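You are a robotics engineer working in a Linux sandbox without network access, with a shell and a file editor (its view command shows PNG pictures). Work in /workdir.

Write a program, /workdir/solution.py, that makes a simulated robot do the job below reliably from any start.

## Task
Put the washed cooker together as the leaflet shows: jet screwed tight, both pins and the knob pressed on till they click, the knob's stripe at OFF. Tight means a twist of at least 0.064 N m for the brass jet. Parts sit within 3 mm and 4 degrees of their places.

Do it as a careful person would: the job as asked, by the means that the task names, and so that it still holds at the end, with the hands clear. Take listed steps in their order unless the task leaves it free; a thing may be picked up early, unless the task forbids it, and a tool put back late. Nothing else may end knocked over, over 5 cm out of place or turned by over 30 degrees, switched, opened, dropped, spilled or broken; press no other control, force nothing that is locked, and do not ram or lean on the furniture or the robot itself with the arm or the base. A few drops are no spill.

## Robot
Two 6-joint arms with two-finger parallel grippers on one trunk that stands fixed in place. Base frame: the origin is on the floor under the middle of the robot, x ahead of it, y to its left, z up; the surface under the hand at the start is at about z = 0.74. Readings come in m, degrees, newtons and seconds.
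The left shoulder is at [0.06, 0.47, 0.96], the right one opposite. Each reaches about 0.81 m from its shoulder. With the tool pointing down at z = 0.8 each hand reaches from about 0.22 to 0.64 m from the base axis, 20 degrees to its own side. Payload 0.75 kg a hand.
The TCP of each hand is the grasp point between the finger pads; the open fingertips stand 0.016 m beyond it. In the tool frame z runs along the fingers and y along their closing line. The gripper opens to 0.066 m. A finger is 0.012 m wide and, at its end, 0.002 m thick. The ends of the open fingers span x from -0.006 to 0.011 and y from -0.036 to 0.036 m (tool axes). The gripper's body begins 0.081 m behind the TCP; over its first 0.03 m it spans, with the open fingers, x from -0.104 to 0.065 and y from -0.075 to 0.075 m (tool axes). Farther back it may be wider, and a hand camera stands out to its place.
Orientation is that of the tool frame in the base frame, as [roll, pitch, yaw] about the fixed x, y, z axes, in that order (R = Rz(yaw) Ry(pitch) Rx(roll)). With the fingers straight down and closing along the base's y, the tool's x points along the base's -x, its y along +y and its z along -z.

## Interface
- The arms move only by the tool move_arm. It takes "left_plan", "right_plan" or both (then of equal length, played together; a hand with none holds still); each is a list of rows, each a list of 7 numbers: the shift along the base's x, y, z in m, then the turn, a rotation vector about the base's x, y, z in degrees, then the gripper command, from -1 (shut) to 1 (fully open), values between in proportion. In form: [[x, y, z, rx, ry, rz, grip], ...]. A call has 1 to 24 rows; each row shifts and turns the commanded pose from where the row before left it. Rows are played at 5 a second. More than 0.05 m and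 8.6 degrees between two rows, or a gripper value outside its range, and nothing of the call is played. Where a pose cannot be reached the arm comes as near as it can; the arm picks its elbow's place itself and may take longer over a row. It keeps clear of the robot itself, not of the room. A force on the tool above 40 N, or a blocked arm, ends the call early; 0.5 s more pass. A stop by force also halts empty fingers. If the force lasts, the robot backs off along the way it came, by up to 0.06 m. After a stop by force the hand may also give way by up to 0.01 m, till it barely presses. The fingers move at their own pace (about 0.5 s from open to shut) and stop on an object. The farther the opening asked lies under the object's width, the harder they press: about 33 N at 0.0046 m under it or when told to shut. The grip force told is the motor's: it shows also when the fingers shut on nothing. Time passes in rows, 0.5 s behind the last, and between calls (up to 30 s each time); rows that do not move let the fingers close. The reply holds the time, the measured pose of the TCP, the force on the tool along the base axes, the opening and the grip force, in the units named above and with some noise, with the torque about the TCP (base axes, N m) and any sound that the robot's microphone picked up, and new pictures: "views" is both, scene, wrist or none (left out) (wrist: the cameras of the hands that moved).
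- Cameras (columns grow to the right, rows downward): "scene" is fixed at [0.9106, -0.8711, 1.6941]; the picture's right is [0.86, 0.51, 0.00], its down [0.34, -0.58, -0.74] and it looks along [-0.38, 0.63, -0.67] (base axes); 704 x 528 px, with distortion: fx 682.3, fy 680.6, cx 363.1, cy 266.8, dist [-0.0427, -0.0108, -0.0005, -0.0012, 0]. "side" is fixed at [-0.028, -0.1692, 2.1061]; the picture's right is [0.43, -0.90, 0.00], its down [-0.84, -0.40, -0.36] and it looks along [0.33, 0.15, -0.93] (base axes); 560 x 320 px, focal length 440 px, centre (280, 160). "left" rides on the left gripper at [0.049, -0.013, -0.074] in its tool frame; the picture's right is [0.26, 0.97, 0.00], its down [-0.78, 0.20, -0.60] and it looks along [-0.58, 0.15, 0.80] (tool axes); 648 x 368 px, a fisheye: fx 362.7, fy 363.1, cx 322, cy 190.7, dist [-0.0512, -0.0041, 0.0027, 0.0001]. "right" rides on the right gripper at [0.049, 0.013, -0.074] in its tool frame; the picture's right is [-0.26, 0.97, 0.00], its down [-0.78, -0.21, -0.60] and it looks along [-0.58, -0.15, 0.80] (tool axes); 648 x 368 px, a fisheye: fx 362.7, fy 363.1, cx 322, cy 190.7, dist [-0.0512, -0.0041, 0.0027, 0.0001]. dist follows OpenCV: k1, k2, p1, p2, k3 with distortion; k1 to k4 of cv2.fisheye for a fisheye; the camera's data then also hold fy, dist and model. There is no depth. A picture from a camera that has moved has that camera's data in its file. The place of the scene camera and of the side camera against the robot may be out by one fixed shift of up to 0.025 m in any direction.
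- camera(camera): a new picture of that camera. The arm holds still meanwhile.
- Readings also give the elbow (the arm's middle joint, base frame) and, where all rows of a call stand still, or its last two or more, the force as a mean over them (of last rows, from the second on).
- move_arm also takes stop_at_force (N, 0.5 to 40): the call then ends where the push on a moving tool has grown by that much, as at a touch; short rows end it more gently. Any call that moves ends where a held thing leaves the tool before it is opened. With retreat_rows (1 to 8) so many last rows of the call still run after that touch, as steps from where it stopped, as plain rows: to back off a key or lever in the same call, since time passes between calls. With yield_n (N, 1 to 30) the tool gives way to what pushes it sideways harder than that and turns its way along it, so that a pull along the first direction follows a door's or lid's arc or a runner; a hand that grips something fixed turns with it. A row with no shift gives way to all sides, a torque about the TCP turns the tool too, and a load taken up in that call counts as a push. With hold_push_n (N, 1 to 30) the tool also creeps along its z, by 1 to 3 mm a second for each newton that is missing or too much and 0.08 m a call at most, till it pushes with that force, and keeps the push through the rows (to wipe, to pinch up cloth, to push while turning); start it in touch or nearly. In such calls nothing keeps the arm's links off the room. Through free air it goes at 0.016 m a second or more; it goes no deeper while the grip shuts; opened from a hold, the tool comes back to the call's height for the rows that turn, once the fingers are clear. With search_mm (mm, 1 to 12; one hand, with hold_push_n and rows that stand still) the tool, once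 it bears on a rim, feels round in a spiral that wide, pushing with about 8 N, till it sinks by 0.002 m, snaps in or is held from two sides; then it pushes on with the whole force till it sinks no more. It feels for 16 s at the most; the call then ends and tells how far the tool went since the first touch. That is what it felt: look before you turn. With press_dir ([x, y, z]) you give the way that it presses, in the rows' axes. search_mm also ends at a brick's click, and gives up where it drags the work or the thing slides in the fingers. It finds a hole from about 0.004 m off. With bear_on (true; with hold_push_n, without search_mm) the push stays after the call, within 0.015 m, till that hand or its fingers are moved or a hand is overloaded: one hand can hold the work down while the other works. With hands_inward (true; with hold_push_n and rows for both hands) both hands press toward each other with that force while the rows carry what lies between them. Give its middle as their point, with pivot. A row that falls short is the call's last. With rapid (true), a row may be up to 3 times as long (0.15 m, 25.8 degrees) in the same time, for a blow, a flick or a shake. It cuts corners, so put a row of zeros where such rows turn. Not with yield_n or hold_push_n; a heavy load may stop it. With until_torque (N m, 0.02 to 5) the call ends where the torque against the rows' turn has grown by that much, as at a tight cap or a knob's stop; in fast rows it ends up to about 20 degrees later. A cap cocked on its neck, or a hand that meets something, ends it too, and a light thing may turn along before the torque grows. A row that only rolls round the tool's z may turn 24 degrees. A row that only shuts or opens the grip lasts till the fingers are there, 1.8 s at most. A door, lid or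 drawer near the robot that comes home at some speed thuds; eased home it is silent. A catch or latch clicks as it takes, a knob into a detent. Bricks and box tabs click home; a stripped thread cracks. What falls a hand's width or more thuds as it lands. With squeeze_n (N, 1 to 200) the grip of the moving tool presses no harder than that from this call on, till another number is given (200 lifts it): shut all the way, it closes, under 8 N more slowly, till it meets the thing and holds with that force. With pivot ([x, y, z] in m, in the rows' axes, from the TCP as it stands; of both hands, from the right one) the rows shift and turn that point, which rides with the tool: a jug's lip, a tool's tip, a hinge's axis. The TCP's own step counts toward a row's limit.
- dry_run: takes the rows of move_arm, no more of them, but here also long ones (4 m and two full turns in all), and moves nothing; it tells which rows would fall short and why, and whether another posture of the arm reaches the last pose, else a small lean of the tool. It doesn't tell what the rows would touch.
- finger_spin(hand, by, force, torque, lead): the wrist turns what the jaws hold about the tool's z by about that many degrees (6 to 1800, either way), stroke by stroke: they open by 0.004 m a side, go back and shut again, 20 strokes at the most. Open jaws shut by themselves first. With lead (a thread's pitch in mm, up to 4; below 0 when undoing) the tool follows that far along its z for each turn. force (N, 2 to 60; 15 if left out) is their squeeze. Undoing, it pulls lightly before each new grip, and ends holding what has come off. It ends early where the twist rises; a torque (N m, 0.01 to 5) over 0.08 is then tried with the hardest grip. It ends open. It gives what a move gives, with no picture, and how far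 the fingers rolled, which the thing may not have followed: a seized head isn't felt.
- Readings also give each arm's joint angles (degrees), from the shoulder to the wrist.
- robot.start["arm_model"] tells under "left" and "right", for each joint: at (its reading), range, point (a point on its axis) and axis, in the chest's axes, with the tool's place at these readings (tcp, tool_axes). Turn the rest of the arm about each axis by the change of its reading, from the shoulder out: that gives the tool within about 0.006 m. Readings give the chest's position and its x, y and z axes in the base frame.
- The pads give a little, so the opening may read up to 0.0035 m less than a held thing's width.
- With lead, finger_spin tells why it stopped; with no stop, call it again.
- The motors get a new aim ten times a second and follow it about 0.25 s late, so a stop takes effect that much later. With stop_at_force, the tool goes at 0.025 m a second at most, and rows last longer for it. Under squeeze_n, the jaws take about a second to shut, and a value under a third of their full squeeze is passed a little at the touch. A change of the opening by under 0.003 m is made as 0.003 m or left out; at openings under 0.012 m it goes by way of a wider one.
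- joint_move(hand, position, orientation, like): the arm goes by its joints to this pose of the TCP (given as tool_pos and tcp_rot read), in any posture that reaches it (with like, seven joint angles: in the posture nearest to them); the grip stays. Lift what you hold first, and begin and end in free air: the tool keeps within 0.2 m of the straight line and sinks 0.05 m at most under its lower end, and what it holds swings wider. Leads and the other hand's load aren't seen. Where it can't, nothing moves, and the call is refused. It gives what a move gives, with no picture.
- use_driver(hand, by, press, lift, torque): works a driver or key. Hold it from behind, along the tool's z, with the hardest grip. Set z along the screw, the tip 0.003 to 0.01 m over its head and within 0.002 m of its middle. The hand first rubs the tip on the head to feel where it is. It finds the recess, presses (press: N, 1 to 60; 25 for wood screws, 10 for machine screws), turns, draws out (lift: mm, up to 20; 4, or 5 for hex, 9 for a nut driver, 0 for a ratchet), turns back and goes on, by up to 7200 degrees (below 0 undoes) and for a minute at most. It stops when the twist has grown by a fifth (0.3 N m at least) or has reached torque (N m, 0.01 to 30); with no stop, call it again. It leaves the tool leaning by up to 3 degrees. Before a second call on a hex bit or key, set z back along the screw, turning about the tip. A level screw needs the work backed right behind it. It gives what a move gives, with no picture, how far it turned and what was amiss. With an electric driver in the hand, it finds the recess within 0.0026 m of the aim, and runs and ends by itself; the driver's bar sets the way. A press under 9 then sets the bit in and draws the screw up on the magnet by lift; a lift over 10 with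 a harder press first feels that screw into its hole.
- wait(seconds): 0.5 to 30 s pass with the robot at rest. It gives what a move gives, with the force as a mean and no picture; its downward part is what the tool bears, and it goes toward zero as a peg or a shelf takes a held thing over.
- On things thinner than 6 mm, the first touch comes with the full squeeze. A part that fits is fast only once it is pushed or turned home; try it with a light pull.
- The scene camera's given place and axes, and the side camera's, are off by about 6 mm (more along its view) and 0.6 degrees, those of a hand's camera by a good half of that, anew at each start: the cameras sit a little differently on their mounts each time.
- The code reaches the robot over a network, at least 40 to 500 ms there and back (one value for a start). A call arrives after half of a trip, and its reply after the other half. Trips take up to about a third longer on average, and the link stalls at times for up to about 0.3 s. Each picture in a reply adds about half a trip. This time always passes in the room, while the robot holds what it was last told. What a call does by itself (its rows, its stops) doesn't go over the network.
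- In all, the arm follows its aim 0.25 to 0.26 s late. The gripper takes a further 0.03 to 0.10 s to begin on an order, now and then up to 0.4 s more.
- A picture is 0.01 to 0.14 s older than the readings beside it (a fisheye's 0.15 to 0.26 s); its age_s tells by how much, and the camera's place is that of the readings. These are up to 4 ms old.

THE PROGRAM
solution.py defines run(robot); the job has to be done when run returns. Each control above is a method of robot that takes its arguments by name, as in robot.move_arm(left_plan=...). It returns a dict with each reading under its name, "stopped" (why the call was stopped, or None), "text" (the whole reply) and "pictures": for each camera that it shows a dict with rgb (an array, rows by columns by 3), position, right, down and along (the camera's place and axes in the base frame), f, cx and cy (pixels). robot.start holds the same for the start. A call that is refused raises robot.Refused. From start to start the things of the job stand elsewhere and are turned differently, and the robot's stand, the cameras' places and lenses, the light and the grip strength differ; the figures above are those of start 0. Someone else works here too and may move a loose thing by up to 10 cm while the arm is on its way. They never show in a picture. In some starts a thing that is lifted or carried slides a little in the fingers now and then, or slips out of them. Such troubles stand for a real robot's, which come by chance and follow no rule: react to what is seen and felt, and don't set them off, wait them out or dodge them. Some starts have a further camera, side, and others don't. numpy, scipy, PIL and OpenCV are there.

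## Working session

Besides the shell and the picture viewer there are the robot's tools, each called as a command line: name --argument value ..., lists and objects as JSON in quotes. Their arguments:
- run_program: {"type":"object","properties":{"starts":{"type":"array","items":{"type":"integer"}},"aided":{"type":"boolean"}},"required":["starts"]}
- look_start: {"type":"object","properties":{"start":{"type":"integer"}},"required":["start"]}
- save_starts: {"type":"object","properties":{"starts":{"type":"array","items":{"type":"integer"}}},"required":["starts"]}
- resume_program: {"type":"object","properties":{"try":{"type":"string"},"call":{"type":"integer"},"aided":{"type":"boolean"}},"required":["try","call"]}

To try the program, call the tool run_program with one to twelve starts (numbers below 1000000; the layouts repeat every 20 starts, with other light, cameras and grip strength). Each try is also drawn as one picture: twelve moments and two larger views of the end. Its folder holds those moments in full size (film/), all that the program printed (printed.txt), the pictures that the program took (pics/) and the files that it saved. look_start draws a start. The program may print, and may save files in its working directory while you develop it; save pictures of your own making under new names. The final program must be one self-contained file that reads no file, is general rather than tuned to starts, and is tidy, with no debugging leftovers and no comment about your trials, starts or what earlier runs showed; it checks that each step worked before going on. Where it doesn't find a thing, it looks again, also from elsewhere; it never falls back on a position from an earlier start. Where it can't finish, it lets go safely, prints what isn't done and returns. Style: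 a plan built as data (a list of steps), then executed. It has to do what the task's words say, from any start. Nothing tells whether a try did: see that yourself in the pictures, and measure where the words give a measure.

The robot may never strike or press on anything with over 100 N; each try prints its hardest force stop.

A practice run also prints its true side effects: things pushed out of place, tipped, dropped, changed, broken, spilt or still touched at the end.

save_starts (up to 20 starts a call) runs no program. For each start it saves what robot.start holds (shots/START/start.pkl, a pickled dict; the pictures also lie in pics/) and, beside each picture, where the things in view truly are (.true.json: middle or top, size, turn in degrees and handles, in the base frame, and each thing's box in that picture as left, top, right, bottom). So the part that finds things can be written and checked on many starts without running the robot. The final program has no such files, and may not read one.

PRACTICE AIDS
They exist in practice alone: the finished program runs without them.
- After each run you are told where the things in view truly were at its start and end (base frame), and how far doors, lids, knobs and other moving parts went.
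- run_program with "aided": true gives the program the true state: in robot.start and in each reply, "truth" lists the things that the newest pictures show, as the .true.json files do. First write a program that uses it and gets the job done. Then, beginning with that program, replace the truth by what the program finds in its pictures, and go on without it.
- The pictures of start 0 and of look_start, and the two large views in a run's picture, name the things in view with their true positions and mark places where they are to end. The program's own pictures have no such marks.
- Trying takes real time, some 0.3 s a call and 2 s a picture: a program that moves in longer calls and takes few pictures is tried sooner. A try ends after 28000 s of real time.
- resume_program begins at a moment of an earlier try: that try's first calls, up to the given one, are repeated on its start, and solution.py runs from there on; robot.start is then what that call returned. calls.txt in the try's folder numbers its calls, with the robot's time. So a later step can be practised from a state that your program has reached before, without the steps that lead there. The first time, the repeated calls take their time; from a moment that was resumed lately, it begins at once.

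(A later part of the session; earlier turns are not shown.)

```bash
cd /workdir; cat src/f_zfind.py src/g_work.py src/h_scout.py
```

```text
# ---------------------------------------------------------------- finding parts

STANDING = [np.eye(3)]


def fallen(part, step=20):
    """The attitudes of a part that has fallen: lying if it is slender, else leaning on something."""
    if part.slender:
        return [about("z", yaw) @ about("y", 90) @ about("z", part.period / 2) for yaw in range(0, 360, step)]
    return [about("z", yaw) @ about("y", tilt) for tilt in (9, 19, 29) for yaw in range(0, 360, 2 * step)]


def resting(part, point, attitude):
    """The part's pose in this attitude, with its middle over the point and its bottom level with it."""
    pose = frame(axes=attitude)
    return shifted(pose, point - np.r_[part.middle(pose)[:2], part.bottom(pose)])


def ground(part, pose):
    """The point under the middle of a resting part."""
    return np.r_[part.middle(pose)[:2], part.bottom(pose)]


def leeway(part, pose):
    """How far a resting part may be from a pose that was guessed for it."""
    usual = stands(pose) and abs(pose[2, 3] - part.stands) < 6 * MM
    tilts = (0.3, 0.3) if stands(pose) else (10, 1.5) if lies(pose) else (6, 6)
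    return hinged(pose, part.middle(pose), np.eye(3), pose[:3, :3]) * spread(3, 3, 2 if usual else 4, *tilts,
                                                                             5 if part.period else 0)


def judge(view, part, fit):
    """Rates a fit by its edges, its colours and how much of the part shows."""
    whole = len(edges_of(part.solids)(view, fit.pose)[0])
    colour = view.colour_match(part.solids, fit.pose)[0]
    fit.merit = fit.share * min(1, 0.3 + colour) * min(1, 2 * fit.expected / whole)
    return fit


def spins(view, part, pose):
    """The likeliest poses of a part near this one, as it is turned about its axis."""
    if not part.period or lies(pose):
        return [pose]
    shifts, guesses = lattice(1 * MM, 3 * MM, 3 * MM, 0), []
    for yaw in np.arange(0, part.period, max(3, part.period / 36)):
        turned = pose @ upright((0, 0, 0), yaw)
        points, ways = edges_of(part.solids)(view, turned)
        scores = view.scan(carry(turned, points), ways @ turned[:3, :3].T, shifts, 1.0)
        guesses.append(np.r_[shifts[scores.argmax()], yaw, scores.max()])
    guesses = np.array(guesses)
    return [shifted(pose @ upright((0, 0, 0), guesses[k, 3]), guesses[k, :3])
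            for k in peaks(guesses[:, 3:4], guesses[:, 4], part.period / 5, 3)]


def spot(view, part, near, within, vacant, attitudes=STANDING):
    """The best match for a part in one picture, among the vacant places that are level with a point and near it."""
    half, poses, scores = min(within, 45 * MM), [], []
    for centre in near + lattice(2 * half, within + half - MM, within + half - MM, 0):
        pixel = np.linalg.norm(view.eye - centre) / view.focal[0]
        shifts = lattice(2.5 * pixel, half, half, 0)
        shown = view.sees(centre + part.height / 2 * UP + shifts) | (part.radius > 30 * MM)
        shifts = shifts[shown & vacant(part, centre + shifts)]
        if len(shifts) and pixel < 1.7 * MM and view.sees(centre + lattice(half, half, half, 0)).any():
            for pose in (resting(part, centre, attitude) for attitude in attitudes):
                points, ways = outline(part.solids, pose, view.eye, max(4 * pixel, part.radius / 6))
                match = view.scan(carry(pose, points), ways @ pose[:3, :3].T, shifts, 1.6)
                match *= 0.3 + view.colour_match(part.solids, pose, shifts)
                for k in peaks(shifts, match, 6 * MM, 2):
                    poses.append(shifted(pose, shifts[k]))
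                    scores.append(match[k])
    places = np.array([np.r_[part.middle(pose), pose[:3, 2] * 0.05] for pose in poses])
    reaches = (4, 3, 2.5, 2) if attitudes is STANDING else (8, 6, 4, 3, 2.5, 2)
    fits = [judge(view, part, fit_shape([view], part.solids, start, leeway(part, start), reaches))
            for k in peaks(places, scores, 6 * MM, 4 if attitudes is STANDING else 10)
            for start in spins(view, part, poses[k])]
    return max(fits, key=lambda fit: fit.merit, default=Fit(upright(near)))


# ---------------------------------------------------------------- grasping

LEANS = range(0, 49, 3)                                       # of the hand against a standing part
PAD = np.array([3, 0, 9]) * MM                                # tool frame: where the pads take a part
FINGERTIP = np.array([(8, 0, 15.5), (-1.7, 0, 15.5)]) * MM    # and their corners
GRIPPER = np.vstack([lattice(10 * MM, 85 * MM, 75 * MM, 0) + np.array([-20, 0, -81]) * MM,
                     lattice(7 * MM, 15 * MM, 30 * MM, 0) + np.array([50, 0, -72]) * MM])


def grasp_pose(part, pose, turn, lean):
    """The tool's pose for holding a part; turn and lean count in the part's own frame."""
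    axes = hand_axes(turn, lean)
    depth = max(-(axes @ (FINGERTIP[0] - PAD))[2], 6.5 * MM)
    grasp = pose @ frame(about("z", turn) @ [part.ahead, part.aside, part.tip + depth] - axes @ PAD, axes)
    return shifted(grasp, max(0, part.bottom(pose) + MM - carry(grasp, FINGERTIP)[:, 2].min()) * UP)


def turns_at(part, pose):
    """The hand's turns against a part in this pose at which the fingers close about level."""
    if tilt_of(pose) < 6 or part.period and not part.slender:
        return [turn for turn in part.turns if abs((pose[:3, :3] @ about("z", turn))[2, 1]) < 0.35]
    return [heading(pose[2, :2]) + more for more in (0, 180)]


def headroom(part, pose):
    """How far the fingertips go down beside a part."""
    return 2 * part.radius if lies(pose) else part.height - part.tip + (8 * MM if tilt_of(pose) > 6 else 0)


def facing(tool):
    """The azimuth of the plane in which the fingers lean."""
    return heading(tool[:3, 1]) - 90


def hand_points(opening):
    """Points on the outside of the fingers and the gripper's body, in the tool frame."""
    corners = FINGER_BULK[0]
    finger = np.vstack([line(corners[a], corners[b], 4 * MM)[0] for a, b in ((1, 4), (4, 6), (0, 5), (3, 8))]
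                       + [corners, FINGER_BULK[1], FINGER_BULK[2]])
    return np.vstack(on_fingers(finger, opening) + [GRIPPER])


def clearance(tool, points, things):
    """How near the hand's points come to the trays' rims or to the things, which are pairs of solids and their pose."""
    points = carry(tool, points)
    room = points[-len(GRIPPER):, 2].min() - TABLE - 14 * MM
    for solids, pose in things:
        local = carry(inverse(pose), points)
        local = local[local[:, 2] < max(solid.high for solid in solids) + 10 * MM]
        if len(local):
            room = min([room] + [solid.distance(local).min() for solid in solids if solid.high > solid.low])
    return room


# ---------------------------------------------------------------- a hand that looks

# Two rounds of pictures of one side of the table: the points looked at, and the hand's lean.
SURVEYS = [([(0.30, 0.24), (0.30, 0.44), (0.54, 0.44), (0.54, 0.24)], -9),
           ([(0.25, 0.12), (0.25, 0.35), (0.42, 0.53), (0.44, 0.33), (0.64, 0.40), (0.62, 0.20)], 6)]
CLOSE_SEARCH = (8, 6, 4, 3, 2, 2)
CONVINCING = 0.46       # the merit from which a fit in a close picture is believed


class Scout(Arm):
    """An arm with its own measure of where things stand. fitted gives the parts on the cooker, in its frame."""

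    def __init__(self, robot, side, fitted):
        super().__init__(robot, side)
        self.sign = 1 if side == "left" else -1
        self.fitted, self.places, self.strays, self.cooker = fitted, {}, set(), None
        self.part, self.held, self.bumped, self.misses = None, None, False, []

    def model(self, without=None):
        """The cooker as it is built so far."""
        return COOKER + [solid.moved(at) for part, at in self.fitted.items() if part is not without
                         for solid in part.solids]

    def things(self, without):
        return [(BODY + self.model(without), self.cooker)] + [
            (part.solids, pose) for part, pose in self.places.items() if part is not without]

    def raised(self, pose):
        """The pose at a height where the hand and its load pass over everything, drawn in if the arm needs it."""
        safe = COOKER_TOP + max(solid.high for solid in self.model()) + 22 * MM
        lowest = carry(pose, hand_points(self.grip))[:, 2].min()
        if self.part:
            lowest = min(lowest, self.part.bottom(pose @ self.held))
        inward = unit((self.chain.shoulder - pose[:3, 3]) * [1, 1, 0])
        options = (shifted(pose, max(0, safe - lowest) * UP + back * MM * inward) for back in range(0, 80, 4))
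        return next((option for option in options if self.solve(option) is not None), pose)

    def travel(self, pose):
        """Goes up, across and down to a pose, halting at the corners so as not to cut them."""
        route = [self.goal]
        for corner in (self.raised(self.aim), self.raised(pose), pose):
            if np.linalg.norm(gap(self.chain.pose(route[-1], self.errors), corner)) > 0.1 * MM:
                route += self.route([corner], 25 * MM, route[-1])
                route += route[-1:] * 2
        self.play(route)

    def park(self):
        self.travel(frame([0.33, 0.4 * self.sign, 0.97], hand_axes(-15 * self.sign)))

    def look_at(self, point, distance, lean=0, aside=0, roll=0):
        """A picture of the point, in a list that is empty if the arm cannot get there."""
        pose = self.viewpoint(np.array(point), distance * MM, lean, aside, roll)
        if pose is None:
            return []
        self.travel(pose)
        self.rest()
        return [self.look()]

    def calibrate(self):
        """Finds the camera's place on the hand, then the cooker and the arm's errors."""
        self.travel(self.viewpoint(WORK_PLACE, 0.3))
        views = []
        for opening in (20 * MM, FULL_OPENING):
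            self.set_grip(opening)
            views.append(self.look())
        self.mount = fit_mount(views, self.mount)
        for _ in range(3):
            survey = Survey(self)
            for stand in CALIBRATION_VIEWS:
                for view in self.look_at(WORK_PLACE if survey.cooker is None else survey.cooker[:3, 3], *stand):
                    survey.sight(view)
            if survey.sound:
                self.cooker = survey.cooker
                return
        raise Setback("the cooker is not to be seen")

    def see_cooker(self, view, without=None):
        """Corrects the cooker's place by a picture; tells whether that shows it near where it was."""
        fit = fit_shape([view], self.model(without), self.cooker, spread(4, 4, 0.7, 0.2, 0.2, 0.4), CLOSE_SEARCH)
        seen = fit.share > 0.4 and fit.matched > 60
        if seen:
            self.cooker = upright([*fit.pose[:2, 3], COOKER_TOP], yaw_of(fit.pose))
        return seen

    def find_cooker(self):
        """Looks for the cooker after it may have been pushed."""
        model, shifts = self.model(), lattice(3 * MM, 110 * MM, 110 * MM, 0)
        for distance, aside in ((240, 0), (300, 25), (300, -25)):
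            for view in self.look_at(self.cooker[:3, 3], distance, aside=aside):
                view.blockers = [(self.part.solids, view.tool @ self.held)] if self.part else []
                points, ways = outline(model, self.cooker, view.eye, 8 * MM)
                scores = view.scan(carry(self.cooker, points), ways @ self.cooker[:3, :3].T, shifts, 2.5)
                starts = [self.cooker] + [shifted(self.cooker, shifts[k]) for k in peaks(shifts, scores, 10 * MM, 3)]
                fit = max((fit_shape([view], model, start, spread(8, 8, 0.7, 0.2, 0.2, 5), (14, 12, 10) + CLOSE_SEARCH)
                           for start in starts), key=lambda fit: fit.matched)
                if fit.share > 0.4 and fit.matched > 100:
                    self.cooker = upright([*fit.pose[:2, 3], COOKER_TOP], yaw_of(fit.pose))
                    return
        raise Setback("the cooker is not to be seen")

    def vacant(self, part, points):
        """At which of these points a loose part could rest: on the cooker or beside it, and clear of the rest."""
        local, burner = carry(inverse(self.cooker), points), self.cooker[:3, 3]
        vacant = (TOP.distance(local * [1, 1, 0]) < MM) == (local[:, 2] > -30 * MM)
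        vacant &= (abs(points[:, 0] - 0.49) < 0.31) & (abs(points[:, 1]) < 0.62) & (np.hypot(*points.T[:2]) > 0.28)
        vacant &= (points[:, 0] < burner[0] + 0.17) | (abs(points[:, 1] - burner[1]) > 0.33)    # the leaflet
        for other, pose in self.places.items():
            if other is not part:
                apart = np.linalg.norm((points - pose[:3, 3])[:, :2], axis=1)
                vacant &= (apart > other.radius + part.radius - 6 * MM) | (apart < other.radius - part.radius - 30 * MM)
        return vacant

    def guesses(self, views, part, near, within, attitudes=STANDING):
        """Where these pictures may show a part, on the table or on the cooker, the likeliest pose first."""
        for view in views:
            view.blockers = [(BODY, self.cooker)]
        fits = [spot(view, part, np.r_[near[:2], level], within, self.vacant, attitudes)
                for view in views for level in ([part.stands, COOKER_TOP] if part in self.strays else [part.stands])]
        fits = [fit for fit in fits if fit.merit > 0.35]
        places = np.array([part.middle(fit.pose) for fit in fits])
        votes = [fit.merit / 10 + sum(other.merit for other, at in zip(fits, places) if flat(at - place) < 15 * MM)
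                 for fit, place in zip(fits, places)]
        return [fits[k].pose for k in peaks(places, votes, 15 * MM, 3)]

    def overlook(self, aims, lean):
        self.grip = FULL_OPENING
        return [view for x, y in aims for view in self.look_at([x, self.sign * y, TABLE], 360, lean)]

    def survey(self, parts):
        """Looks over this hand's side of the table and notes where the parts seem to be."""
        views = self.overlook(*SURVEYS[0])
        for part in parts:
            for pose in self.guesses(views, part, [0.5, 0.3 * self.sign], 0.35)[:1]:
                self.places[part] = pose

    def outlooks(self, part, last):
        """Pictures to search for a part, with the area for each set: round its last place, then everywhere."""
        if last is not None:
            near = ground(part, last)
            yield [view for aside in (-25, 25) for view in self.look_at(near, 280, aside=aside)], near, 0.13
        for survey in SURVEYS:
            yield self.overlook(*survey), [0.5, 0.3 * self.sign], 0.35
            if part in self.strays:
                middle = carry(self.cooker, [-70 * MM, 0, 0])
                yield self.look_at(middle, 330, survey[1], 2 * survey[1]), middle, 0.22

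    def haunts(self, part):
        """Poses in which to look for a part, the likeliest first."""
        last = self.places.pop(part, None)
        if last is not None:
            yield last
        for views, near, within in self.outlooks(part, last):
            yield from self.guesses(views, part, near, within)
            if part.slender or part in self.strays:
                yield from self.guesses(views, part, near, within, fallen(part, 30))

    def find(self, part):
        """Finds a loose part and measures its pose from close by; gives that picture."""
        self.grip = FULL_OPENING
        for guess in self.haunts(part):
            for _ in range(2):
                near, fit = ground(part, guess), Fit(guess)
                for view in self.look_at(part.middle(guess), 260 if part.radius > 50 * MM else 170):
                    view.blockers = [(self.model(part), self.cooker)]
                    fit = spot(view, part, near, 30 * MM, self.vacant)
                    if fit.merit < 0.6 and (part.slender or part in self.strays):
                        other = spot(view, part, near, 30 * MM, self.vacant, fallen(part))
                        fit = other if other.merit > 1.15 * fit.merit else fit
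                    if fit.merit > CONVINCING and flat(ground(part, fit.pose) - near) < 20 * MM:
                        self.places[part] = fit.pose
                        return view
                if fit.merit <= CONVINCING:
                    break
                guess = fit.pose
        self.strays.add(part)
        raise Setback(f"the {part.name} is not to be seen")
```

```bash
cd /workdir; cat src/i_hand.py src/j_fit.py
```

```text
# ---------------------------------------------------------------- a hand that carries

class Hand(Scout):
    """Picks parts up and carries them.

    held is the part's pose in the tool frame. bearing is its attitude at its goal, in the cooker's frame, turned
    about its axis till x is the way that the hand faces.
    """

    def seat(self, part):
        """A part's pose on the finished cooker."""
        pose = self.cooker @ frame(part.seat)
        return upright(pose[:3, 3], self.azimuth(pose[:3, 3])) if part.swing else pose

    def ways(self, part, pose, leans, seated=False):
        """For each lean, the turns at which the hand can hold a part in this pose, with their costs."""
        things, points, found = self.things(part), hand_points(part.opening), {}
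        entry, swing, dip = (part.entry, part.swing, part.dip) if seated else (10 * MM, 0, 0)
        for lean, turn in product(leans, turns_at(part, pose)):
            grasps = [grasp_pose(part, pose, turn, lean)]
            slant, off = 180 - tilt_of(grasps[0]), abs(wrap(facing(grasps[0]) - self.azimuth(pose[:3, 3])))
            if slant > 66 or off > 145:
                continue
            grasps += [grasp_pose(part, pose, turn + more, lean) for more in (-swing, swing) if swing]
            grasps += [grasp_pose(part, shifted(pose, entry * UP), turn, lean - dip)] if dip else []
            if all(map(self.reaches, grasps)) and self.reaches(shifted(grasps[0], (entry + 15 * MM) * UP)):
                room = min(clearance(grasp, points, things) for grasp in grasps)
                if room > MM:
                    found.setdefault(lean, {})[turn] = slant / 2 + 0.15 * off + 3 * max(0, 8 - room / MM)
        return found

    def doubt(self, view, part, turn):
        """What speaks against a grasp: edges (a tray's rim) under low fingertips, and like grasps that have failed."""
        pose = self.places[part]
        azimuth = facing(grasp_pose(part, pose, turn, 0))
        doubt = 30 * sum(abs(wrap(azimuth - old, 180)) < 25 for other, old in self.misses if other is part)
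        if part.tip < 10 * MM and stands(pose):
            zone = lattice(2 * MM, 9 * MM, 8 * MM, 0) + [0, part.opening / 2 + 8 * MM, 8 * MM]
            between = upright(pose[:3, 3], azimuth) @ frame([part.ahead, part.aside, 0])
            view.blockers = [(part.solids, pose)]
            doubt += 60 * max(view.clutter(carry(between, zone * [1, side, 1])) for side in (1, -1))
        return doubt

    def pick(self, view, part, lean, turn):
        """Takes a part that the view has just shown, and lifts it."""
        def grasp():
            return grasp_pose(part, self.places[part], turn, lean)

        self.grip, above = part.opening, (headroom(part, self.places[part]) + 6 * MM) * UP
        self.travel(shifted(grasp(), above + 20 * MM * UP))
        self.settle(shifted(grasp(), above), 1 * MM)
        close, view.blockers = self.look(), []
        sigma = leeway(part, self.places[part])
        if fit_shape([close], part.solids, self.places[part], sigma).share < 0.4:
            raise Setback(f"the {part.name} has been moved")
        self.places[part] = fit_shape([view, close], part.solids, self.places[part], sigma).pose
        self.misses.append((part, facing(grasp())))
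        if self.sink(grasp()) > 3 * MM:
            raise Setback(f"the fingers met something beside the {part.name}")
        self.set_grip(0, squeeze_n=200)
        self.rest(3)
        if not part.fills(self.opening):
            raise Setback(f"the fingers missed the {part.name}")
        self.misses.pop()
        # The pads centre the part and turn it square to themselves.
        meant, shown = inverse(grasp()) @ self.places[part], inverse(self.tool) @ self.places[part]
        self.part, self.held = part, nudged(meant, gap(meant, shown) * [1, 0, 1, 0, 1, 0])
        self.origin = self.places.pop(part) @ upright((0, 0, 0), turn)
        self.lift()
        self.move(self.raised(self.aim), step=12 * MM, linger=1)
        self.rest()
        self.see_held(self.look())

    def lift(self):
        """Takes the held part straight up, with a growing pull if it sits fast."""
        self.relax()
        height = self.tool[2, 3]
        self.rise(12 * MM)
        for force in range(2, 7 if self.part is JET else 26, 3):
            if self.tool[2, 3] > height + 6 * MM:
                return
            self.rest(2, push=np.r_[force * UP, 0, 0, 0])
        self.let_go()
        raise Setback("the part does not come off")

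    def see_held(self, view):
        """Corrects the held part's pose by a picture, as it may have slid or swung between the pads."""
        part, tool, pose = self.part, view.tool, view.tool @ self.held
        if not part.fills(self.opening):
            raise Setback(f"the {part.name} has slipped out")
        if part.radius < part.width / 2 + 2 * MM:     # the fingers hide none of it
            view = View(view.picture, view.pose)
        swing = 4 if self.bumped else 1 if part.radius > 22 * MM else 0.2
        snug = hinged(pose, carry(tool, PAD), view.pose[:3, :3], tool[:3, :3]) * spread(0.7, 0.7, 0.3, 0.3, swing, 0.3)
        fit = fit_shape([view], part.solids, pose, snug)
        if fit.share < 0.65:
            loose = hinged(pose, carry(tool, PAD), np.eye(3), tool[:3, :3]) * spread(0.7, 0.7, 4, 0.5, 8, 1)
            starts = [nudged(pose, loose @ [0, 0, slid, 0, swung, 0]) for slid in range(-2, 2) for swung in range(-2, 3)]
            other = max((fit_shape([view], part.solids, pose, loose, start=start) for start in starts),
                        key=lambda fit: fit.share)
            fit = other if other.share > 1.25 * fit.share else fit
        if fit.share < 0.25:
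            raise Setback(f"the {part.name} is not to be seen in the hand")
        self.held, self.bumped = inverse(tool) @ fit.pose, False

    def over(self, foot, turned=0.0, dip=0.0):
        """The tool's pose that holds the part with its foot at this point, as upright as the arm's reach allows."""
        grasp = inverse(self.held)
        axes = self.cooker[:3, :3] @ self.bearing @ about("z", turned)
        poses = [frame(foot, axes @ about("y", dip - tilt) @ about("z", -facing(grasp))) @ grasp
                 for tilt in range(0, 15, 2)]
        return next((pose for pose in poses if self.stretch(pose) < REACH + 6 * MM), poses[0])

    @property
    def foot(self):
        return (self.tool @ self.held)[:3, 3]

    def bring(self, at, height):
        """Carries the part to a height over a point of the cooker, and measures both anew; gives that point."""
        for _ in range(2):
            self.travel(self.over(carry(self.cooker, at) + height * UP))
            self.rest()
            view = self.look()
            self.see_held(view)
            view.blockers = [(self.part.solids, view.tool @ self.held)]
            if self.see_cooker(view):
                return carry(self.cooker, at)
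            self.find_cooker()
        return carry(self.cooker, at)

    def back_off(self, height):
        self.bumped = True
        self.relax()
        self.rise(height)

    def leave(self, part):
        """Opens the fingers and takes them straight up."""
        self.relax()
        self.set_grip(part.opening)
        self.rise(max(part.height - part.tip, 10 * MM) + 8 * MM)

    def let_go(self):
        part, pose, self.part = self.part, self.tool @ self.held, None
        self.places[part] = pose if lies(pose) else upright(pose[:3, 3], yaw_of(pose))
        self.leave(part)

    def put_back(self):
        """Sets the part down where it was taken from."""
        foot, self.bearing = self.origin[:3, 3], self.cooker[:3, :3].T @ self.origin[:3, :3]
        self.travel(self.over(foot + 25 * MM * UP))
        self.sink(self.over(foot), 3 * MM)
        self.let_go()

    def recover(self, keep):
        """Gets clear after a setback. A part that is still in the hand is kept there or put back."""
        part, lost = self.part, "left the tool" in self.reply["text"]
        self.relax()
        if part and (lost or not part.fills(self.opening)):
            over_cooker = TOP.distance(carry(inverse(self.cooker), [self.foot]) * [1, 1, 0])[0] < 0
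            level = COOKER_TOP if over_cooker else part.stands
            seat = self.seat(part)
            self.places[part] = seat if flat(self.foot - seat[:3, 3]) < 15 * MM else upright([*self.foot[:2], level])
            self.part = None
            self.strays.add(part)
        if not self.part:
            self.set_grip(min(max(self.grip, self.opening + 12 * MM), FULL_OPENING))
        self.move(self.raised(self.aim), step=8 * MM, linger=2)
        if self.adrift:
            self.take_command()
        if self.part and not keep:
            self.put_back()

    def inspect(self, part, asides):
        """Looks at a part in its seat from some of these sides, and gives its pose on the cooker."""
        seat, views, pinned = self.seat(part), [], part.play < 1
        self.grip = FULL_OPENING
        for aside in asides:
            if len(views) < (3 if pinned else 2):
                views += self.look_at(part.middle(seat), 240 if part.radius > 50 * MM else 150, aside=aside)
        model = self.model(part)
        for view in views:
            view.blockers = [(part.solids, seat)]
            fit = fit_shape([view], model, self.cooker, spread(3, 3, 0.7, 0.2, 0.2, 0.7), CLOSE_SEARCH)
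            view.pose, view.blockers = self.cooker @ inverse(fit.pose) @ view.pose, [(model, self.cooker)]
        sigma = hinged(seat, carry(seat, part.entry * pinned * UP), np.eye(3), np.eye(3))
        sigma *= spread(part.play, part.play, part.play, 5, 5, 5 if part.period else 0)
        poses = [seat @ upright((0, 0, 0), yaw) for yaw in range(0, part.period if part.swing else 1, 12)]
        return max((fit_shape(views, part.solids, pose, sigma, CLOSE_SEARCH, shifted(pose, high * UP))
                    for pose in poses for high in np.linspace(0, min(part.entry, 20 * MM), 4)),
                   key=lambda fit: fit.matched)


# ---------------------------------------------------------------- ways of fitting a part

# Where to aim a part in turn (mm outward and to the left). A leaning hand slides outward on what it meets.
NUDGES = np.array([(-0.4, 0, 0), (-1.4, 0, 0), (0.8, 0, 0), (-0.4, 1.2, 0), (-0.4, -1.2, 0)]) * MM
DAB = 4.5 * MM            # how far below its first touch a part is aimed
TIGHT = 0.08              # N m


def lower(hand, at, entry):
    """Sets the held part down on a point of the cooker. If it stays high, jiggles it, then tries beside the point."""
    for nudge in NUDGES:
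        foot = hand.bring(at, entry + 12 * MM)
        aim = foot + about("z", hand.azimuth(foot)) @ nudge
        hand.settle(hand.over(aim + (entry + 3 * MM) * UP), 0.8 * MM)
        height, seated = hand.sink(hand.over(aim), beyond=1.5 * MM), (4 if hand.part is CAP else 3) * MM
        if seated < height < 12 * MM:
            pressed = hand.aim
            hand.move(*[shifted(pressed, about("z", turn)[0] * 2.5 * MM) for turn in range(0, 720, 45)], pressed, linger=1)
            height = hand.foot[2] - aim[2]
        if height < seated:
            hand.let_go()
            return
        hand.back_off(entry + 8 * MM - height)
    raise Setback(f"the {hand.part.name} does not go down")


def dab(hand, point):
    """Swoops the held part's foot onto a point and bears on it. Gives where the foot ends: out, left, up."""
    axes = about("z", hand.azimuth(point))
    hand.swoop(hand.over(point + 0.3 * MM * UP), hand.over(point - DAB * UP))
    if flat(hand.foot - point) < 2.2 * MM:
        hand.rest(3, push=np.r_[-4 * UP, 0, 0, 0])
    return axes.T @ (hand.foot - point)


def clicked(hand):
    return "snap" in hand.sounds or "click" in hand.sounds


def land(hand, part):
    """Gets the held part to sink into its narrow mate, searching round the spot while it stays on the rim."""
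    grid = lattice(0.25, 3, 3, 0)
    belief = np.exp(-(((grid + [0.25, 0, 0]) / [1, 0.7, 1]) ** 2).sum(1) / 2)
    catches = np.exp(-((grid[:, None] - grid) ** 2).sum(2) / 0.9 ** 2)
    for attempt in range(12):
        mouth = hand.bring(part.seat, part.entry + 15 * MM) + part.entry * UP
        hand.settle(hand.over(mouth + 3 * MM * UP), 0.9 * MM, 1 if attempt else 3)
        axes, aim = about("z", hand.azimuth(mouth)), grid[(catches @ belief).argmax()] * MM
        hand.sounds = [sound for sound in hand.sounds if sound == "pop"]
        miss = dab(hand, mouth + axes @ aim) + aim
        if miss[2] < -2.2 * MM or clicked(hand):
            return
        for slid in (0, 1):
            belief *= 1 - 0.7 * np.exp(-(np.linalg.norm((grid - miss / MM + [slid, 0, 0])[:, :2], axis=1) / 0.9) ** 4)
        hand.back_off(8 * MM)
    raise Setback(f"the {part.name} does not find its seat")


def set_down(hand, part):
    lower(hand, part.seat, part.entry)


def hinge_on(hand, part):
    """Sets a wide ring over its snug mate like a lid: the far edge first, then drawn back against it and levelled."""
    for aside in (0, 1.5, -1.5, 3, -3):
        foot = hand.bring(part.seat, part.entry + 22 * MM)
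        axes = hand.cooker[:3, :3] @ hand.bearing

        def pose(ahead, over, dip):
            return hand.over(foot + axes @ [ahead, aside, over] * MM + part.entry * UP, dip=dip)

        hand.settle(pose(3, 15, part.dip), 1 * MM)
        hand.move(pose(3, 3, part.dip), pose(-2.5, 3, part.dip), pose(-2.5, -7, 0), step=1.5 * MM)
        height = hand.foot[2] - foot[2]
        if height < part.entry - 3 * MM:
            height = hand.sink(hand.over(foot - 1.5 * MM * axes[:, 0]), beyond=1 * MM)
        if height < 4 * MM:
            hand.let_go()
            return
        hand.back_off(part.entry + 12 * MM - height)
    raise Setback(f"the {part.name} does not go down")


def press_on(hand, part):
    """Sets the part into its mate and pushes, harder and harder, till it clicks."""
    land(hand, part)
    hand.play(hand.route([shifted(hand.aim, (DAB - part.entry) * UP)], 2 * MM), hand.push)
    height = hand.foot[2]
    for force in range(6, 34, 3):
        if clicked(hand):
            hand.let_go()
            return
        if hand.foot[2] < height - part.entry - 2 * MM:
            break
        hand.rest(2, push=np.r_[-force * UP, 0, 0, 0])
    hand.back_off(part.entry + 5 * MM)
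    raise Setback(f"the {part.name} does not click")


def reach_for(hand, part):
    """Brings the open fingers round a part on the cooker. Gives the tool's pose for each turn from there."""
    seat = hand.seat(part)
    options = [(cost, lean, turn) for lean, turns in hand.ways(part, seat, LEANS, seated=True).items()
               for turn, cost in turns.items()
               if part is KNOB or abs(wrap(yaw_of(seat) + turn - hand.azimuth(seat[:3, 3]))) < 25]
    if not options:
        raise Setback(f"the {part.name} is out of reach")
    _, lean, turn = min(options)

    def grasp(more):
        return grasp_pose(part, seat, turn + more, lean)

    hand.grip, above = part.opening, (headroom(part, seat) + 6 * MM) * UP
    hand.travel(shifted(grasp(0), above + 15 * MM * UP))
    hand.see_cooker(hand.look())
    seat = hand.seat(part)
    hand.settle(shifted(grasp(0), above), 0.8 * MM)
    if hand.sink(grasp(0)) > 3 * MM:
        raise Setback(f"the fingers met something beside the {part.name}")
    return grasp


def straighten(hand, part):
    """A pin or the knob has play and stays as it is left. A pinch sets it square to the fingers."""
    reach_for(hand, part)
    hand.relax()
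    hand.set_grip(0, squeeze_n=200)
    hand.rest(2)
    hand.leave(part)


def thread_on(hand, part):
    """Sets the jet on its stud and turns it into the thread."""
    land(hand, part)
    foot = hand.foot
    hand.move(*[hand.over(foot - 1.5 * MM * UP, turn) for turn in np.linspace(0, -part.swing, 6)[1:]])
    hand.let_go()


def stroke(hand, grasp, first):
    """Grips the jet anew at this turn of the hand and screws it on; tells whether the twist grew to TIGHT."""
    def arc(start, end):
        return hand.route([grasp(turn) for turn in np.linspace(start, end, 2 + int(abs(end - start) / 7))[1:]], 25 * MM)

    hand.grip = 24 * MM
    hand.play([hand.goal] * 2 + arc(wrap(facing(hand.aim) - facing(grasp(0))), first))
    hand.set_grip(0, squeeze_n=200)
    if not JET.fills(hand.opening):
        raise Setback(f"the fingers missed the {JET.name}")
    try:
        hand.play(arc(first, -JET.swing), until_torque=TIGHT)
    except Setback as stop:
        if "torque" in str(stop):
            return True
        raise
    return False


def tighten(hand, part):
    """Screws the jet down till it has stood fast against three strokes.

    The fingers take it by its round foot, which spares the cooker; if they only slip there, they go up to its flats.
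    """
    strokes = 0
    for stops in range(3):
        grasp = reach_for(hand, part)
        while not stroke(hand, lambda turn: shifted(grasp(turn), 3 * MM * (strokes > 22) * UP), part.swing):
            strokes += 1
            if strokes > 34:
                raise Setback(f"the {part.name} does not get tight")
        hand.leave(part)
        hand.take_command()
```

```bash
cd /workdir; cat src/j_zway.py src/k_job.py; cat dev/spy.py dev/dev.sh dev/build.sh dev/drops.py
```

```text
# ---------------------------------------------------------------- the way from a part's place to its seat

# Free spots on the cooker's top, where a small part can change hands or be taken anew.
STOPS = np.array([(-135, 0, 0), (-135, 60, 0), (-80, 105, 0), (70, 105, 0), (-60, -110, 0)]) * MM
Leg = namedtuple("Leg", "cost hand goal lean first last")


class Station:
    """A pose of a part in the cooker's frame (None for its seat), and how each hand can hold it there."""

    def __init__(self, hands, part, pose, leans):
        self.part, self.pose, self.onward, self.taker = part, pose, 0, None
        self.ways = {hand: hand.ways(part, self.place(hand), leans, seated=pose is None) for hand in hands}

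    def place(self, hand):
        return hand.seat(self.part) if self.pose is None else hand.cooker @ self.pose

    def best_leg(self, goals):
        """The first leg of the easiest way from here through one of these stations."""
        period = 0 if self.part.slender else self.part.period
        return min((Leg(cost + more + goal.onward, hand, goal, lean, first, last)
                    for goal in goals if goal.onward < np.inf for hand, ways in self.ways.items()
                    for lean in ways.keys() & goal.ways[hand].keys()
                    for (first, cost), (last, more) in product(ways[lean].items(), goal.ways[hand][lean].items())
                    if not period or (first - last) % period == 0),
                   key=lambda leg: leg.cost, default=Leg(np.inf, *[None] * 5))


def next_leg(hands, finder, view, part):
    """How a part that a hand has just found goes on: to its seat if that is easy, or else to a stop on the way."""
    pose = inverse(finder.cooker) @ finder.places[part]
    leans = range(-135, 136, 3) if lies(pose) else LEANS if stands(pose) else range(-30, 49, 3)
    start, goals = Station(hands, part, pose, leans), [Station(hands, part, None, leans)]
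    for hand, ways in start.ways.items():
        doubts = {turn: finder.doubt(view, part, turn) for turn in set().union(*ways.values())}
        for turns in ways.values():
            for turn in turns:
                turns[turn] += doubts[turn] + 15 * (hand is not finder)
    standing = [about("z", yaw) for yaw in range(0, part.period or 1, 30) if part.stands != BLOCK]
    for attitudes in [standing, fallen(part, 30) * int(lies(pose))] * int(part.radius < 26 * MM):
        if start.best_leg(goals).cost < 100 + 30 * (len(goals) > 1):
            break
        stops = [Station(hands, part, resting(part, at, attitude), leans) for at in STOPS for attitude in attitudes
                 if flat(at - ground(part, pose)) > 10 * MM or not stands(pose)]
        for stop in stops:
            onward = stop.best_leg(goals)
            stop.onward, stop.taker = 15 + onward.cost, onward.hand
        goals += stops
    leg = start.best_leg(goals)
    if leg.hand is None:
        raise Setback(f"the {part.name} is out of reach")
    return leg


# ---------------------------------------------------------------- the job

# tilt and turn (degrees) and high (mm over the seat) are what a step may leave. hands take turns at a part that is
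# on the cooker already; with if_needed they first look whether it is right as it is.
Step = namedtuple("Step", "action part tilt high turn hands if_needed", defaults=(4, 3, 4, None, False))
EITHER = ("right", "left")
PLAN = [
    Step(thread_on, JET, tilt=10, high=7),
    Step(tighten, JET, tilt=6, high=1.7, hands=("right",)),
    Step(set_down, TUBE),
    Step(press_on, SENSOR, tilt=15),
    Step(press_on, SPARK, tilt=15),
    Step(straighten, SENSOR, hands=EITHER),
    Step(straighten, SPARK, hands=EITHER),
    Step(set_down, HEAD),
    Step(set_down, CROWN),
    Step(set_down, CAP),
    Step(set_down, RING),
    Step(straighten, SENSOR, hands=EITHER, if_needed=True),
    Step(straighten, SPARK, hands=EITHER, if_needed=True),
    Step(set_down, COLLAR),
    Step(press_on, KNOB, turn=30),
    Step(straighten, KNOB, hands=("right",), if_needed=True),
    Step(hinge_on, SUPPORT)]
ATTEMPTS = 6


class Job:
    def __init__(self, robot):
        self.fitted, self.done, self.busy = {}, [], None
        self.hands = {side: Hand(robot, side, self.fitted) for side in EITHER}
        self.keepers = {part: self.hands[part.side] for part in PARTS}

    def use(self, hand):
        """Gets a hand ready, with the other out of its way."""
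        if hand is not self.busy:
            for other in self.hands.values():
                if other is not hand:
                    other.park()
            self.busy = hand
            if hand.cooker is not None:
                hand.find_cooker()
        if hand.cooker is None:
            hand.calibrate()
        return hand

    def prepare(self):
        for side in ("left", "right"):
            self.use(self.hands[side]).survey([part for part in PARTS if part.side == side])

    def hand_over(self, part, taker):
        """Tells a hand where a part is that it is to take next."""
        giver, self.keepers[part] = self.keepers[part], taker
        pose = inverse(giver.cooker) @ giver.places.pop(part)
        self.use(taker).places[part] = taker.cooker @ pose
        taker.strays.add(part)

    def fetch(self, part):
        """Gets a part into a hand that can fit it."""
        for _ in range(6):
            hand = self.use(self.keepers[part])
            if hand.part is part:
                return hand
            view = hand.find(part)
            leg = next_leg(self.hands.values(), hand, view, part)
            if leg.hand is not hand:
                self.hand_over(part, leg.hand)
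                continue
            hand.bearing = hand.cooker[:3, :3].T @ leg.goal.place(hand)[:3, :3] @ about("z", leg.last)
            hand.pick(view, part, leg.lean, leg.first)
            if leg.goal.pose is not None:
                try:
                    lower(hand, leg.goal.pose[:3, 3], 2 * MM)
                except Setback:
                    hand.recover(keep=False)
                    raise
                self.hand_over(part, leg.goal.taker)
        raise Setback(f"the {part.name} does not get to its seat")

    def fault(self, hand, step, strictness):
        """What is wrong with a part on the cooker, if two looks both show something."""
        part = step.part
        for asides in ((-35, 35, 0, -18, 18), (20, -22, 50, -50, 0)):
            seat, fit = hand.seat(part), hand.inspect(part, asides)
            off = gap(seat, fit.pose)
            turned = abs(wrap(yaw_of(fit.pose) - yaw_of(seat), part.period)) if part.period and not part.swing else 0
            worst = max(flat(off) / (2.6 * MM), off[2] / (step.high * MM), tilt_of(fit.pose) / step.tilt, turned / step.turn)
            if fit.share > 0.35 and worst < strictness:
                return None
            if fit.share < 0.5:
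                hand.find_cooker()
        return "sits askew" if fit.share > 0.35 else "is not to be seen in its seat"

    def attempt(self, step, count):
        """Tries a step after this many failures, and takes it as done if the pictures show it so."""
        part, strictness = step.part, min(0.85 + 0.05 * count, 1)
        hand = self.use(self.hands[step.hands[count % len(step.hands)]] if step.hands else self.keepers[part])
        fell_in = part in hand.places and flat(gap(hand.places[part], hand.seat(part))) < 5 * MM
        look_first = step.if_needed and not count or fell_in and step.action is not press_on
        if not look_first or self.fault(hand, step, strictness):
            hand = hand if step.hands else self.fetch(part)
            step.action(hand, part)
            fault = self.fault(hand, step, strictness)
            if fault:
                hand.strays.add(part)
                raise Setback(f"the {part.name} {fault}")
        hand.places.pop(part, None)
        self.fitted[part] = part.seat
        self.done.append(step)

    def heed_pops(self):
        """After a pop, looks whether a pin has been knocked out, and if so takes its steps as not done."""
        hand = self.busy
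        if "pop" in hand.sounds:
            hand.sounds = []
            for pin in self.fitted.keys() & {SENSOR, SPARK}:
                if self.fault(hand, Step(None, pin, tilt=15), 1):
                    del self.fitted[pin]
                    self.done = [step for step in self.done if step.part is not pin]
                    self.keepers[pin], hand.places[pin] = hand, hand.seat(pin)
                    hand.strays.add(pin)

    def pending(self):
        return [step for step in PLAN if step not in self.done]

    def work(self):
        """Goes through the plan till it is done or a step has failed too often."""
        failures = Counter()
        while self.pending() and max(failures.values(), default=0) < ATTEMPTS:
            step = self.pending()[0]
            try:
                self.attempt(step, failures[step])
                self.heed_pops()
            except Setback as setback:
                print(f"{step.part.name}: {setback}")
                failures[step] += 1
                persist(self.busy.recover, failures[step] % 2)

    def finish(self):
        """Lets go of anything still held and takes the hands clear."""
        for hand in self.hands.values():
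            if hand.part:
                persist(hand.recover, False)
            persist(hand.park)


def persist(act, *arguments):
    """Does something, trying it anew if it meets a setback; tells whether it was done."""
    for _ in range(3):
        try:
            act(*arguments)
            return True
        except Setback as setback:
            print(setback)
    return False


def run(robot):
    job = Job(robot)
    if persist(job.prepare):
        job.work()
    job.finish()
    undone = [f"{step.part.name} ({step.action.__name__.replace('_', ' ')})" for step in job.pending()]
    print("Not done: " + ", ".join(undone) + "." if undone else "The cooker is put together.")


# ================= development logging (never part of the final file)
import pickle, time, traceback, glob as _glob, os as _os
np.set_printoptions(suppress=True, linewidth=220, precision=1)
SHORT={'spare cooker body':'body','mixing tube':'tube','burner head':'head','brass burner crown':'crown','burner cap':'cap','drip ring':'ring','spare pan support':'supp','knob collar':'collar','brass jet':'jet','spare cooker knob':'knob','spark pin':'spark','flame sensor':'sensor','pin block':'block','pan support tray':'trayL','burner tray':'trayR','cooker leaflet':'leaf'}
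NAME={'jet':JET,'tube':TUBE,'sensor':SENSOR,'spark':SPARK,'head':HEAD,'crown':CROWN,'cap':CAP,'ring':RING,'collar':COLLAR,'knob':KNOB,'supp':SUPPORT}
KEY={p:n for n,p in NAME.items()}
TRUTH={}; LOG=[]; _f=open('log.txt','w'); _t0=time.time(); _R=[None]; _TAG=['']
def log(*a): print(f'[{_R[0].n}]',*a,file=_f,flush=True)
def note(reply):
    for t in reply.get('truth',[]) or []: TRUTH[SHORT.get(t['name'],t['name'])]=t
class Spy:
    def __init__(s,r): s.r=r; s.start=r.start; s.Refused=r.Refused; s.n=0; note(r.start); _R[0]=s
    def __getattr__(s,k):
        def f(**kw):
            out=getattr(s.r,k)(**kw); s.n+=1; note(out); s.last=out
            if out.get('stopped'): log('   STOP',out['stopped'][:80])
            if out.get('heard'): log('   HEARD',out['heard'])
            if 'out of reach' in out['text']: log('   SHORT',[l for l in out['text'].split('\n') if 'out of reach' in l])
            return out
        return f
def mm(g): return np.r_[g[:3]*1e3,g[3:]/DEG]
def tcooker():
    t=TRUTH['body']; return upright([*t['centre'][:2],COOKER_TOP],t['yaw']+90)@frame([24.7*MM,0,0])
def own(arm,part):
    t=TRUTH[KEY[part]]; return arm.cooker@inverse(tcooker())@upright([*t['centre'][:2],t['foot_top_z'][0]],t['yaw']+90)
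def terr(arm,part,pose):
    if KEY[part] not in TRUTH or 'body' not in TRUTH: return ''
    o=own(arm,part); return f"T-err {(pose[:3,3]-o[:3,3])*1e3}"+(f" yaw {wrap(yaw_of(pose)-yaw_of(o),part.period):.0f}" if part.period else '')+f" Ttilt {TRUTH[KEY[part]]['tilt']}"
def rel(part):
    if KEY[part] not in TRUTH or 'body' not in TRUTH: return ''
    t=TRUTH[KEY[part]]; p=carry(inverse(tcooker()),[*t['centre'][:2],t['foot_top_z'][0]])
    return f"T-seat {(p-part.seat)*1e3} yaw {wrap(t['yaw']-TRUTH['body']['yaw']):.0f} Ttilt {t['tilt']}"
def hook(owner,name,after=None,before=None):
    old=getattr(owner,name) if owner else globals()[name]
    def new(*a,**k):
        tag=_TAG[0]; _TAG[0]=name if name not in('look','look_at','settle','sink','dab','read','rest') else tag
        try:
            b=before(*a,**k) if before else None
            r=old(*a,**k)
        finally: _TAG[0]=tag
        if after: after(r,b,*a,**k)
        return r
    if owner: setattr(owner,name,new)
    else: globals()[name]=new
def _look(v,b,h):
    LOG.append(dict(n=_R[0].n,tag=_TAG[0],side=h.side,pic={k:x for k,x in v.picture.items() if k!='truth'},joints=v.joints,tool=v.tool,pose=v.pose,open=v.opening,truth=dict(TRUTH),cooker=h.cooker,part=KEY.get(h.part),held=h.held,step=_STEP[0],
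        places={KEY[p]:x for p,x in h.places.items()},fitted=[KEY[p] for p in h.fitted]))
_STEP=['']
hook(Arm,'look',_look)
hook(Scout,'calibrate',lambda r,b,h: log(h.side,'calibrated',h.errors[:9]/DEG,h.errors[9:12]*1e3,h.errors[12:]/DEG,'cooker',h.cooker[:2,3]*1e3,round(yaw_of(h.cooker),1)))
hook(Scout,'survey',lambda r,b,h,parts,*a: [log('  survey',KEY[p],(h.places[p][:3,3]*1e3,terr(h,p,h.places[p])) if p in h.places else 'NONE') for p in parts])
hook(Scout,'find',lambda r,b,h,p: log('  found',h.side,h.places[p][:3,3]*1e3,terr(h,p,h.places[p]),'looks',len(LOG)-b),lambda h,p:len(LOG))
hook(Scout,'find_cooker',lambda r,b,h: log('  find_cooker',h.side,mm(gap(b,h.cooker))),lambda h:h.cooker)
_FIT=[None]
def _lastfit(r,b,*a,**k): _FIT[0]=r; _FITS.append(r)
_FITS=[]
hook(None,'fit_shape',_lastfit)
def shares(b): return ' '.join(f'{f.matched:.0f}/{f.share:.2f}' for f in _FITS[b:][:3])
def nf(*a,**k): del _FITS[:]; return 0
hook(Scout,'see_cooker',lambda r,b,h,*a: log('  see_cooker',r,mm(gap(b,h.cooker)),shares(0)),lambda h,*a:(nf(),h.cooker)[1])
hook(Hand,'pick',None,lambda h,v,p,lean,turn: log('  pick lean',lean,'azimuth',round(wrap(facing(grasp_pose(p,h.places[p],turn,lean)))),'radial',round(h.azimuth(h.places[p][:3,3])),'facing',round(heading((h.cooker[:3,:3]@h.bearing)[:,1])-90),'radial',round(h.azimuth(h.seat(p)[:3,3]))) or nf())
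_SP=[]
hook(None,'spot',lambda r,b,v,p,near,within,*a: within<0.05 and log('    spot',len(a)>1,f'{r.merit:.2f} {r.share:.2f} at',r.pose[:3,3]*1e3,'tilt',round(tilt_of(r.pose)),round(heading(r.pose[:3,2]))))
hook(Scout,'guesses',lambda r,b,h,views,p,near,within,*a: _STEP[0] and log('    guesses',len(a),within,[(np.round(p.middle(x)*1e3).astype(int).tolist(),round(tilt_of(x))) for x in r],f'{time.time()-b:.0f}s'),lambda *a:time.time())
def _held0(h,v):
    s=shares(0) if _TAG[0]=='x' else ''; nf(); return h.held
hook(Hand,'see_held',lambda r,b,h,v: log('  held',mm(gap(b,h.held)),shares(0),len(_FITS),'open',round(h.opening*1e3,1),terr(h,h.part,v.tool@h.held)),_held0)
hook(Arm,'sink',lambda r,b,h,pose,*a,**k: log('  sink',mm(gap(pose,h.tool)),'F',h.reply[h.side+'_contact_force'],shares(0) if not h.part else rel(h.part)))
hook(Arm,'settle',lambda r,b,h,pose,*a,**k: log('  settle',_R[0].n-b,mm(gap(pose,h.tool))),lambda *a,**k:_R[0].n)
hook(None,'dab',lambda r,b,h,point: log('  dab at',about('z',h.azimuth(point)).T@(point-h.seat(h.part)[:3,3])*1e3,'->',r*1e3,rel(h.part)))
hook(Hand,'let_go',None,lambda h:log('  before let go',about('z',h.azimuth(h.foot)).T@(h.foot-h.seat(h.part)[:3,3])*1e3,'push',h.push[2]))
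hook(Hand,'leave',lambda r,b,h,p: log('  left',b,'->',rel(p)),lambda h,p:rel(p))
def _rest(r,b,h,*a,**k):
    if k.get('push') is not None and h.part: log('    push',h.push[2],about('z',h.azimuth(h.foot)).T@(h.foot-h.seat(h.part)[:3,3])*1e3,'rot',about('z',h.azimuth(h.foot)).T@gap(h.aim,h.tool)[3:]/DEG,'F',h.reply[h.side+'_contact_force'],rel(h.part))
hook(Arm,'rest',_rest)
_OP=[]
hook(Arm,'read',lambda r,b,h,reply:_OP.append((h.opening*1e3,reply[h.side+'_torque'][2])))
def _tw0(*a): del _OP[:]; return TRUTH.get('jet',{}).get('yaw',0)
hook(None,'stroke',lambda r,b,h,grasp,first: log('  stroke',first,r,np.array(_OP)[1:,0],'T',np.round(np.array(_OP)[1:,1]*100).astype(int),'turned',wrap(TRUTH.get('jet',{}).get('yaw',0)-b),rel(JET)),_tw0)
def _insp(r,b,h,p,asides):
    g=gap(h.seat(p),r.pose); log('  inspect',h.cooker[:3,:3].T@g[:3]*1e3,h.cooker[:3,:3].T@g[3:]/DEG,f'{r.matched:.0f}/{r.share:.2f}','cooker',shares(0)[:15],'|',rel(p))
hook(Hand,'inspect',_insp,nf)
hook(Hand,'recover',None,lambda h,keep: log('  RECOVER',traceback.format_exc().strip().split('\n')[-1][19:110],TRUTH.get(KEY.get(h.part)) if 'left the tool' in h.reply['text'] else ''))
hook(None,'next_leg',lambda r,b,*a: log('  leg',round(r.cost),r.hand.side,'seat' if r.goal.pose is None else (r.goal.pose[:3,3]*1e3,round(tilt_of(r.goal.pose)),r.goal.taker.side),r[3:4],f'{time.time()-b:.0f}s'),lambda *a:time.time())
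def _pack(job):
    def k(d): return {KEY[p]:x for p,x in d.items()}
    hands={s:{**{a:b for a,b in h.__dict__.items() if a not in('robot','fitted','places','part','chain','strays','misses')},'chain':h.chain.__dict__,'places':k(h.places),'part':KEY.get(h.part)} for s,h in job.hands.items()}
    return _R[0].n,hands,k(job.fitted),job.busy.side,{KEY[p]:h.side for p,h in job.keepers.items()},dict(TRUTH)
def key(step): return KEY[step[1]]+('R' if step.if_needed else {'tighten':'T','straighten':'S'}.get(step[0].__name__,''))
def _step0(job,step,count):
    if count or _STEP[0]==key(step): return log('  again',key(step),count)
    _STEP[0]=key(step); log('STEP',_STEP[0],f'{time.time()-_t0:.0f}s'); pickle.dump(_pack(job),open(f'cp_{_STEP[0]}.pkl','wb')); pickle.dump(LOG,open('log.pkl','wb'))
hook(Job,'attempt',None,_step0)
_run=run
def run(robot):
    robot=Spy(robot)
    try:
        keys=[key(s) for s in PLAN]
        if UNTIL: del PLAN[keys.index(UNTIL)+1:]
        if RESUME:
            n,hands,fitted,busy,sides,T=pickle.load(open(f'/workdir/runs/{RESUME[0]}/cp_{RESUME[1]}.pkl','rb')); robot.n=n; TRUTH.update(T)
            def k(d): return {NAME[p]:x for p,x in d.items()}
            job=Job.__new__(Job); job.fitted=k(fitted); job.hands={}; job.done=PLAN[:keys.index(RESUME[1])]
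            for s,d in hands.items():
                h=job.hands[s]=Hand.__new__(Hand); h.sounds=[]; h.adrift=False; h.__dict__.update(d); h.robot=robot; h.fitted=job.fitted; h.places=k(d['places']); h.part=NAME.get(d['part']); h.chain=Chain.__new__(Chain); h.chain.__dict__.update(d['chain']); h.strays=set(); h.misses=[]
            job.busy=job.hands[busy]; job.keepers={NAME[p]:job.hands[s] for p,s in sides.items()}
            job.work(); job.finish(); log('PENDING',[key(s) for s in job.pending()])
        else: _run(robot)
    except Exception:
        log('CRASH',traceback.format_exc()); print(traceback.format_exc()[-120:])
    finally:
        log('END',f'{time.time()-_t0:.0f}s'); pickle.dump(LOG,open('log.pkl','wb'))
#!/bin/bash
# dev.sh [until] [run step]: builds solution.py with logging
cd /workdir; cp dev/spy.py /tmp/x.py; [ -n "$EXTRA" ] && cat $EXTRA >> /tmp/x.py
echo "UNTIL='$1'" >> /tmp/x.py
if [ -n "$2" ]; then echo "RESUME=('$2','$3')" >> /tmp/x.py; grep "STEP $3" runs/$2/log.txt; else echo "RESUME=None" >> /tmp/x.py; fi
dev/build.sh /tmp/x.py
#!/bin/bash
# build.sh [experiment file]: concatenates src/*.py (and the experiment, whose run() wins) into solution.py
cd /workdir; cat src/*.py $1 > solution.py; python3 -m py_compile solution.py && wc -l solution.py

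# ---- dev only: deliberate drops
START=int(_os.getcwd().split('start')[-1]); _rng=np.random.default_rng(START+1); DROPS={}
_play=Arm.play
def _dropplay(h,route,*a,**k):
    p=getattr(h,'part',None)
    if p and _TAG[0] in('bring',) and len(route)>8 and DROPS.get(KEY[p]):
        fr=DROPS[KEY[p]].pop(0); cut=max(1,int(fr*len(route)))
        _play(h,route[:cut]); g=h.grip; h.grip=min(p.width+0.014,FULL_OPENING); _play(h,[h.goal]*4); h.grip=g; _play(h,[h.goal]*6)
        log('  DROP',KEY[p],fr,h.foot*1e3); raise Setback('dropped')
    return _play(h,route,*a,**k)
Arm.play=_dropplay
hook(Hand,'bring')
hook(Hand,'find',None,lambda h,p: log('  truth',{k:v for k,v in TRUTH.get(KEY[p],{}).items() if k in('centre','yaw','tilt','foot_top_z')}))
_run1=run
def run(robot):
    note(robot.start); globals()['UNTIL']=''
    steps,drops=SCEN.get(START,(None,{}))
    if steps: PLAN[:]=[s for s in PLAN if key(s) in steps.split()]
    DROPS.update({k:list(v) for k,v in drops.items()}); globals()['ATTEMPTS']=TRIES
    _run1(robot)
```

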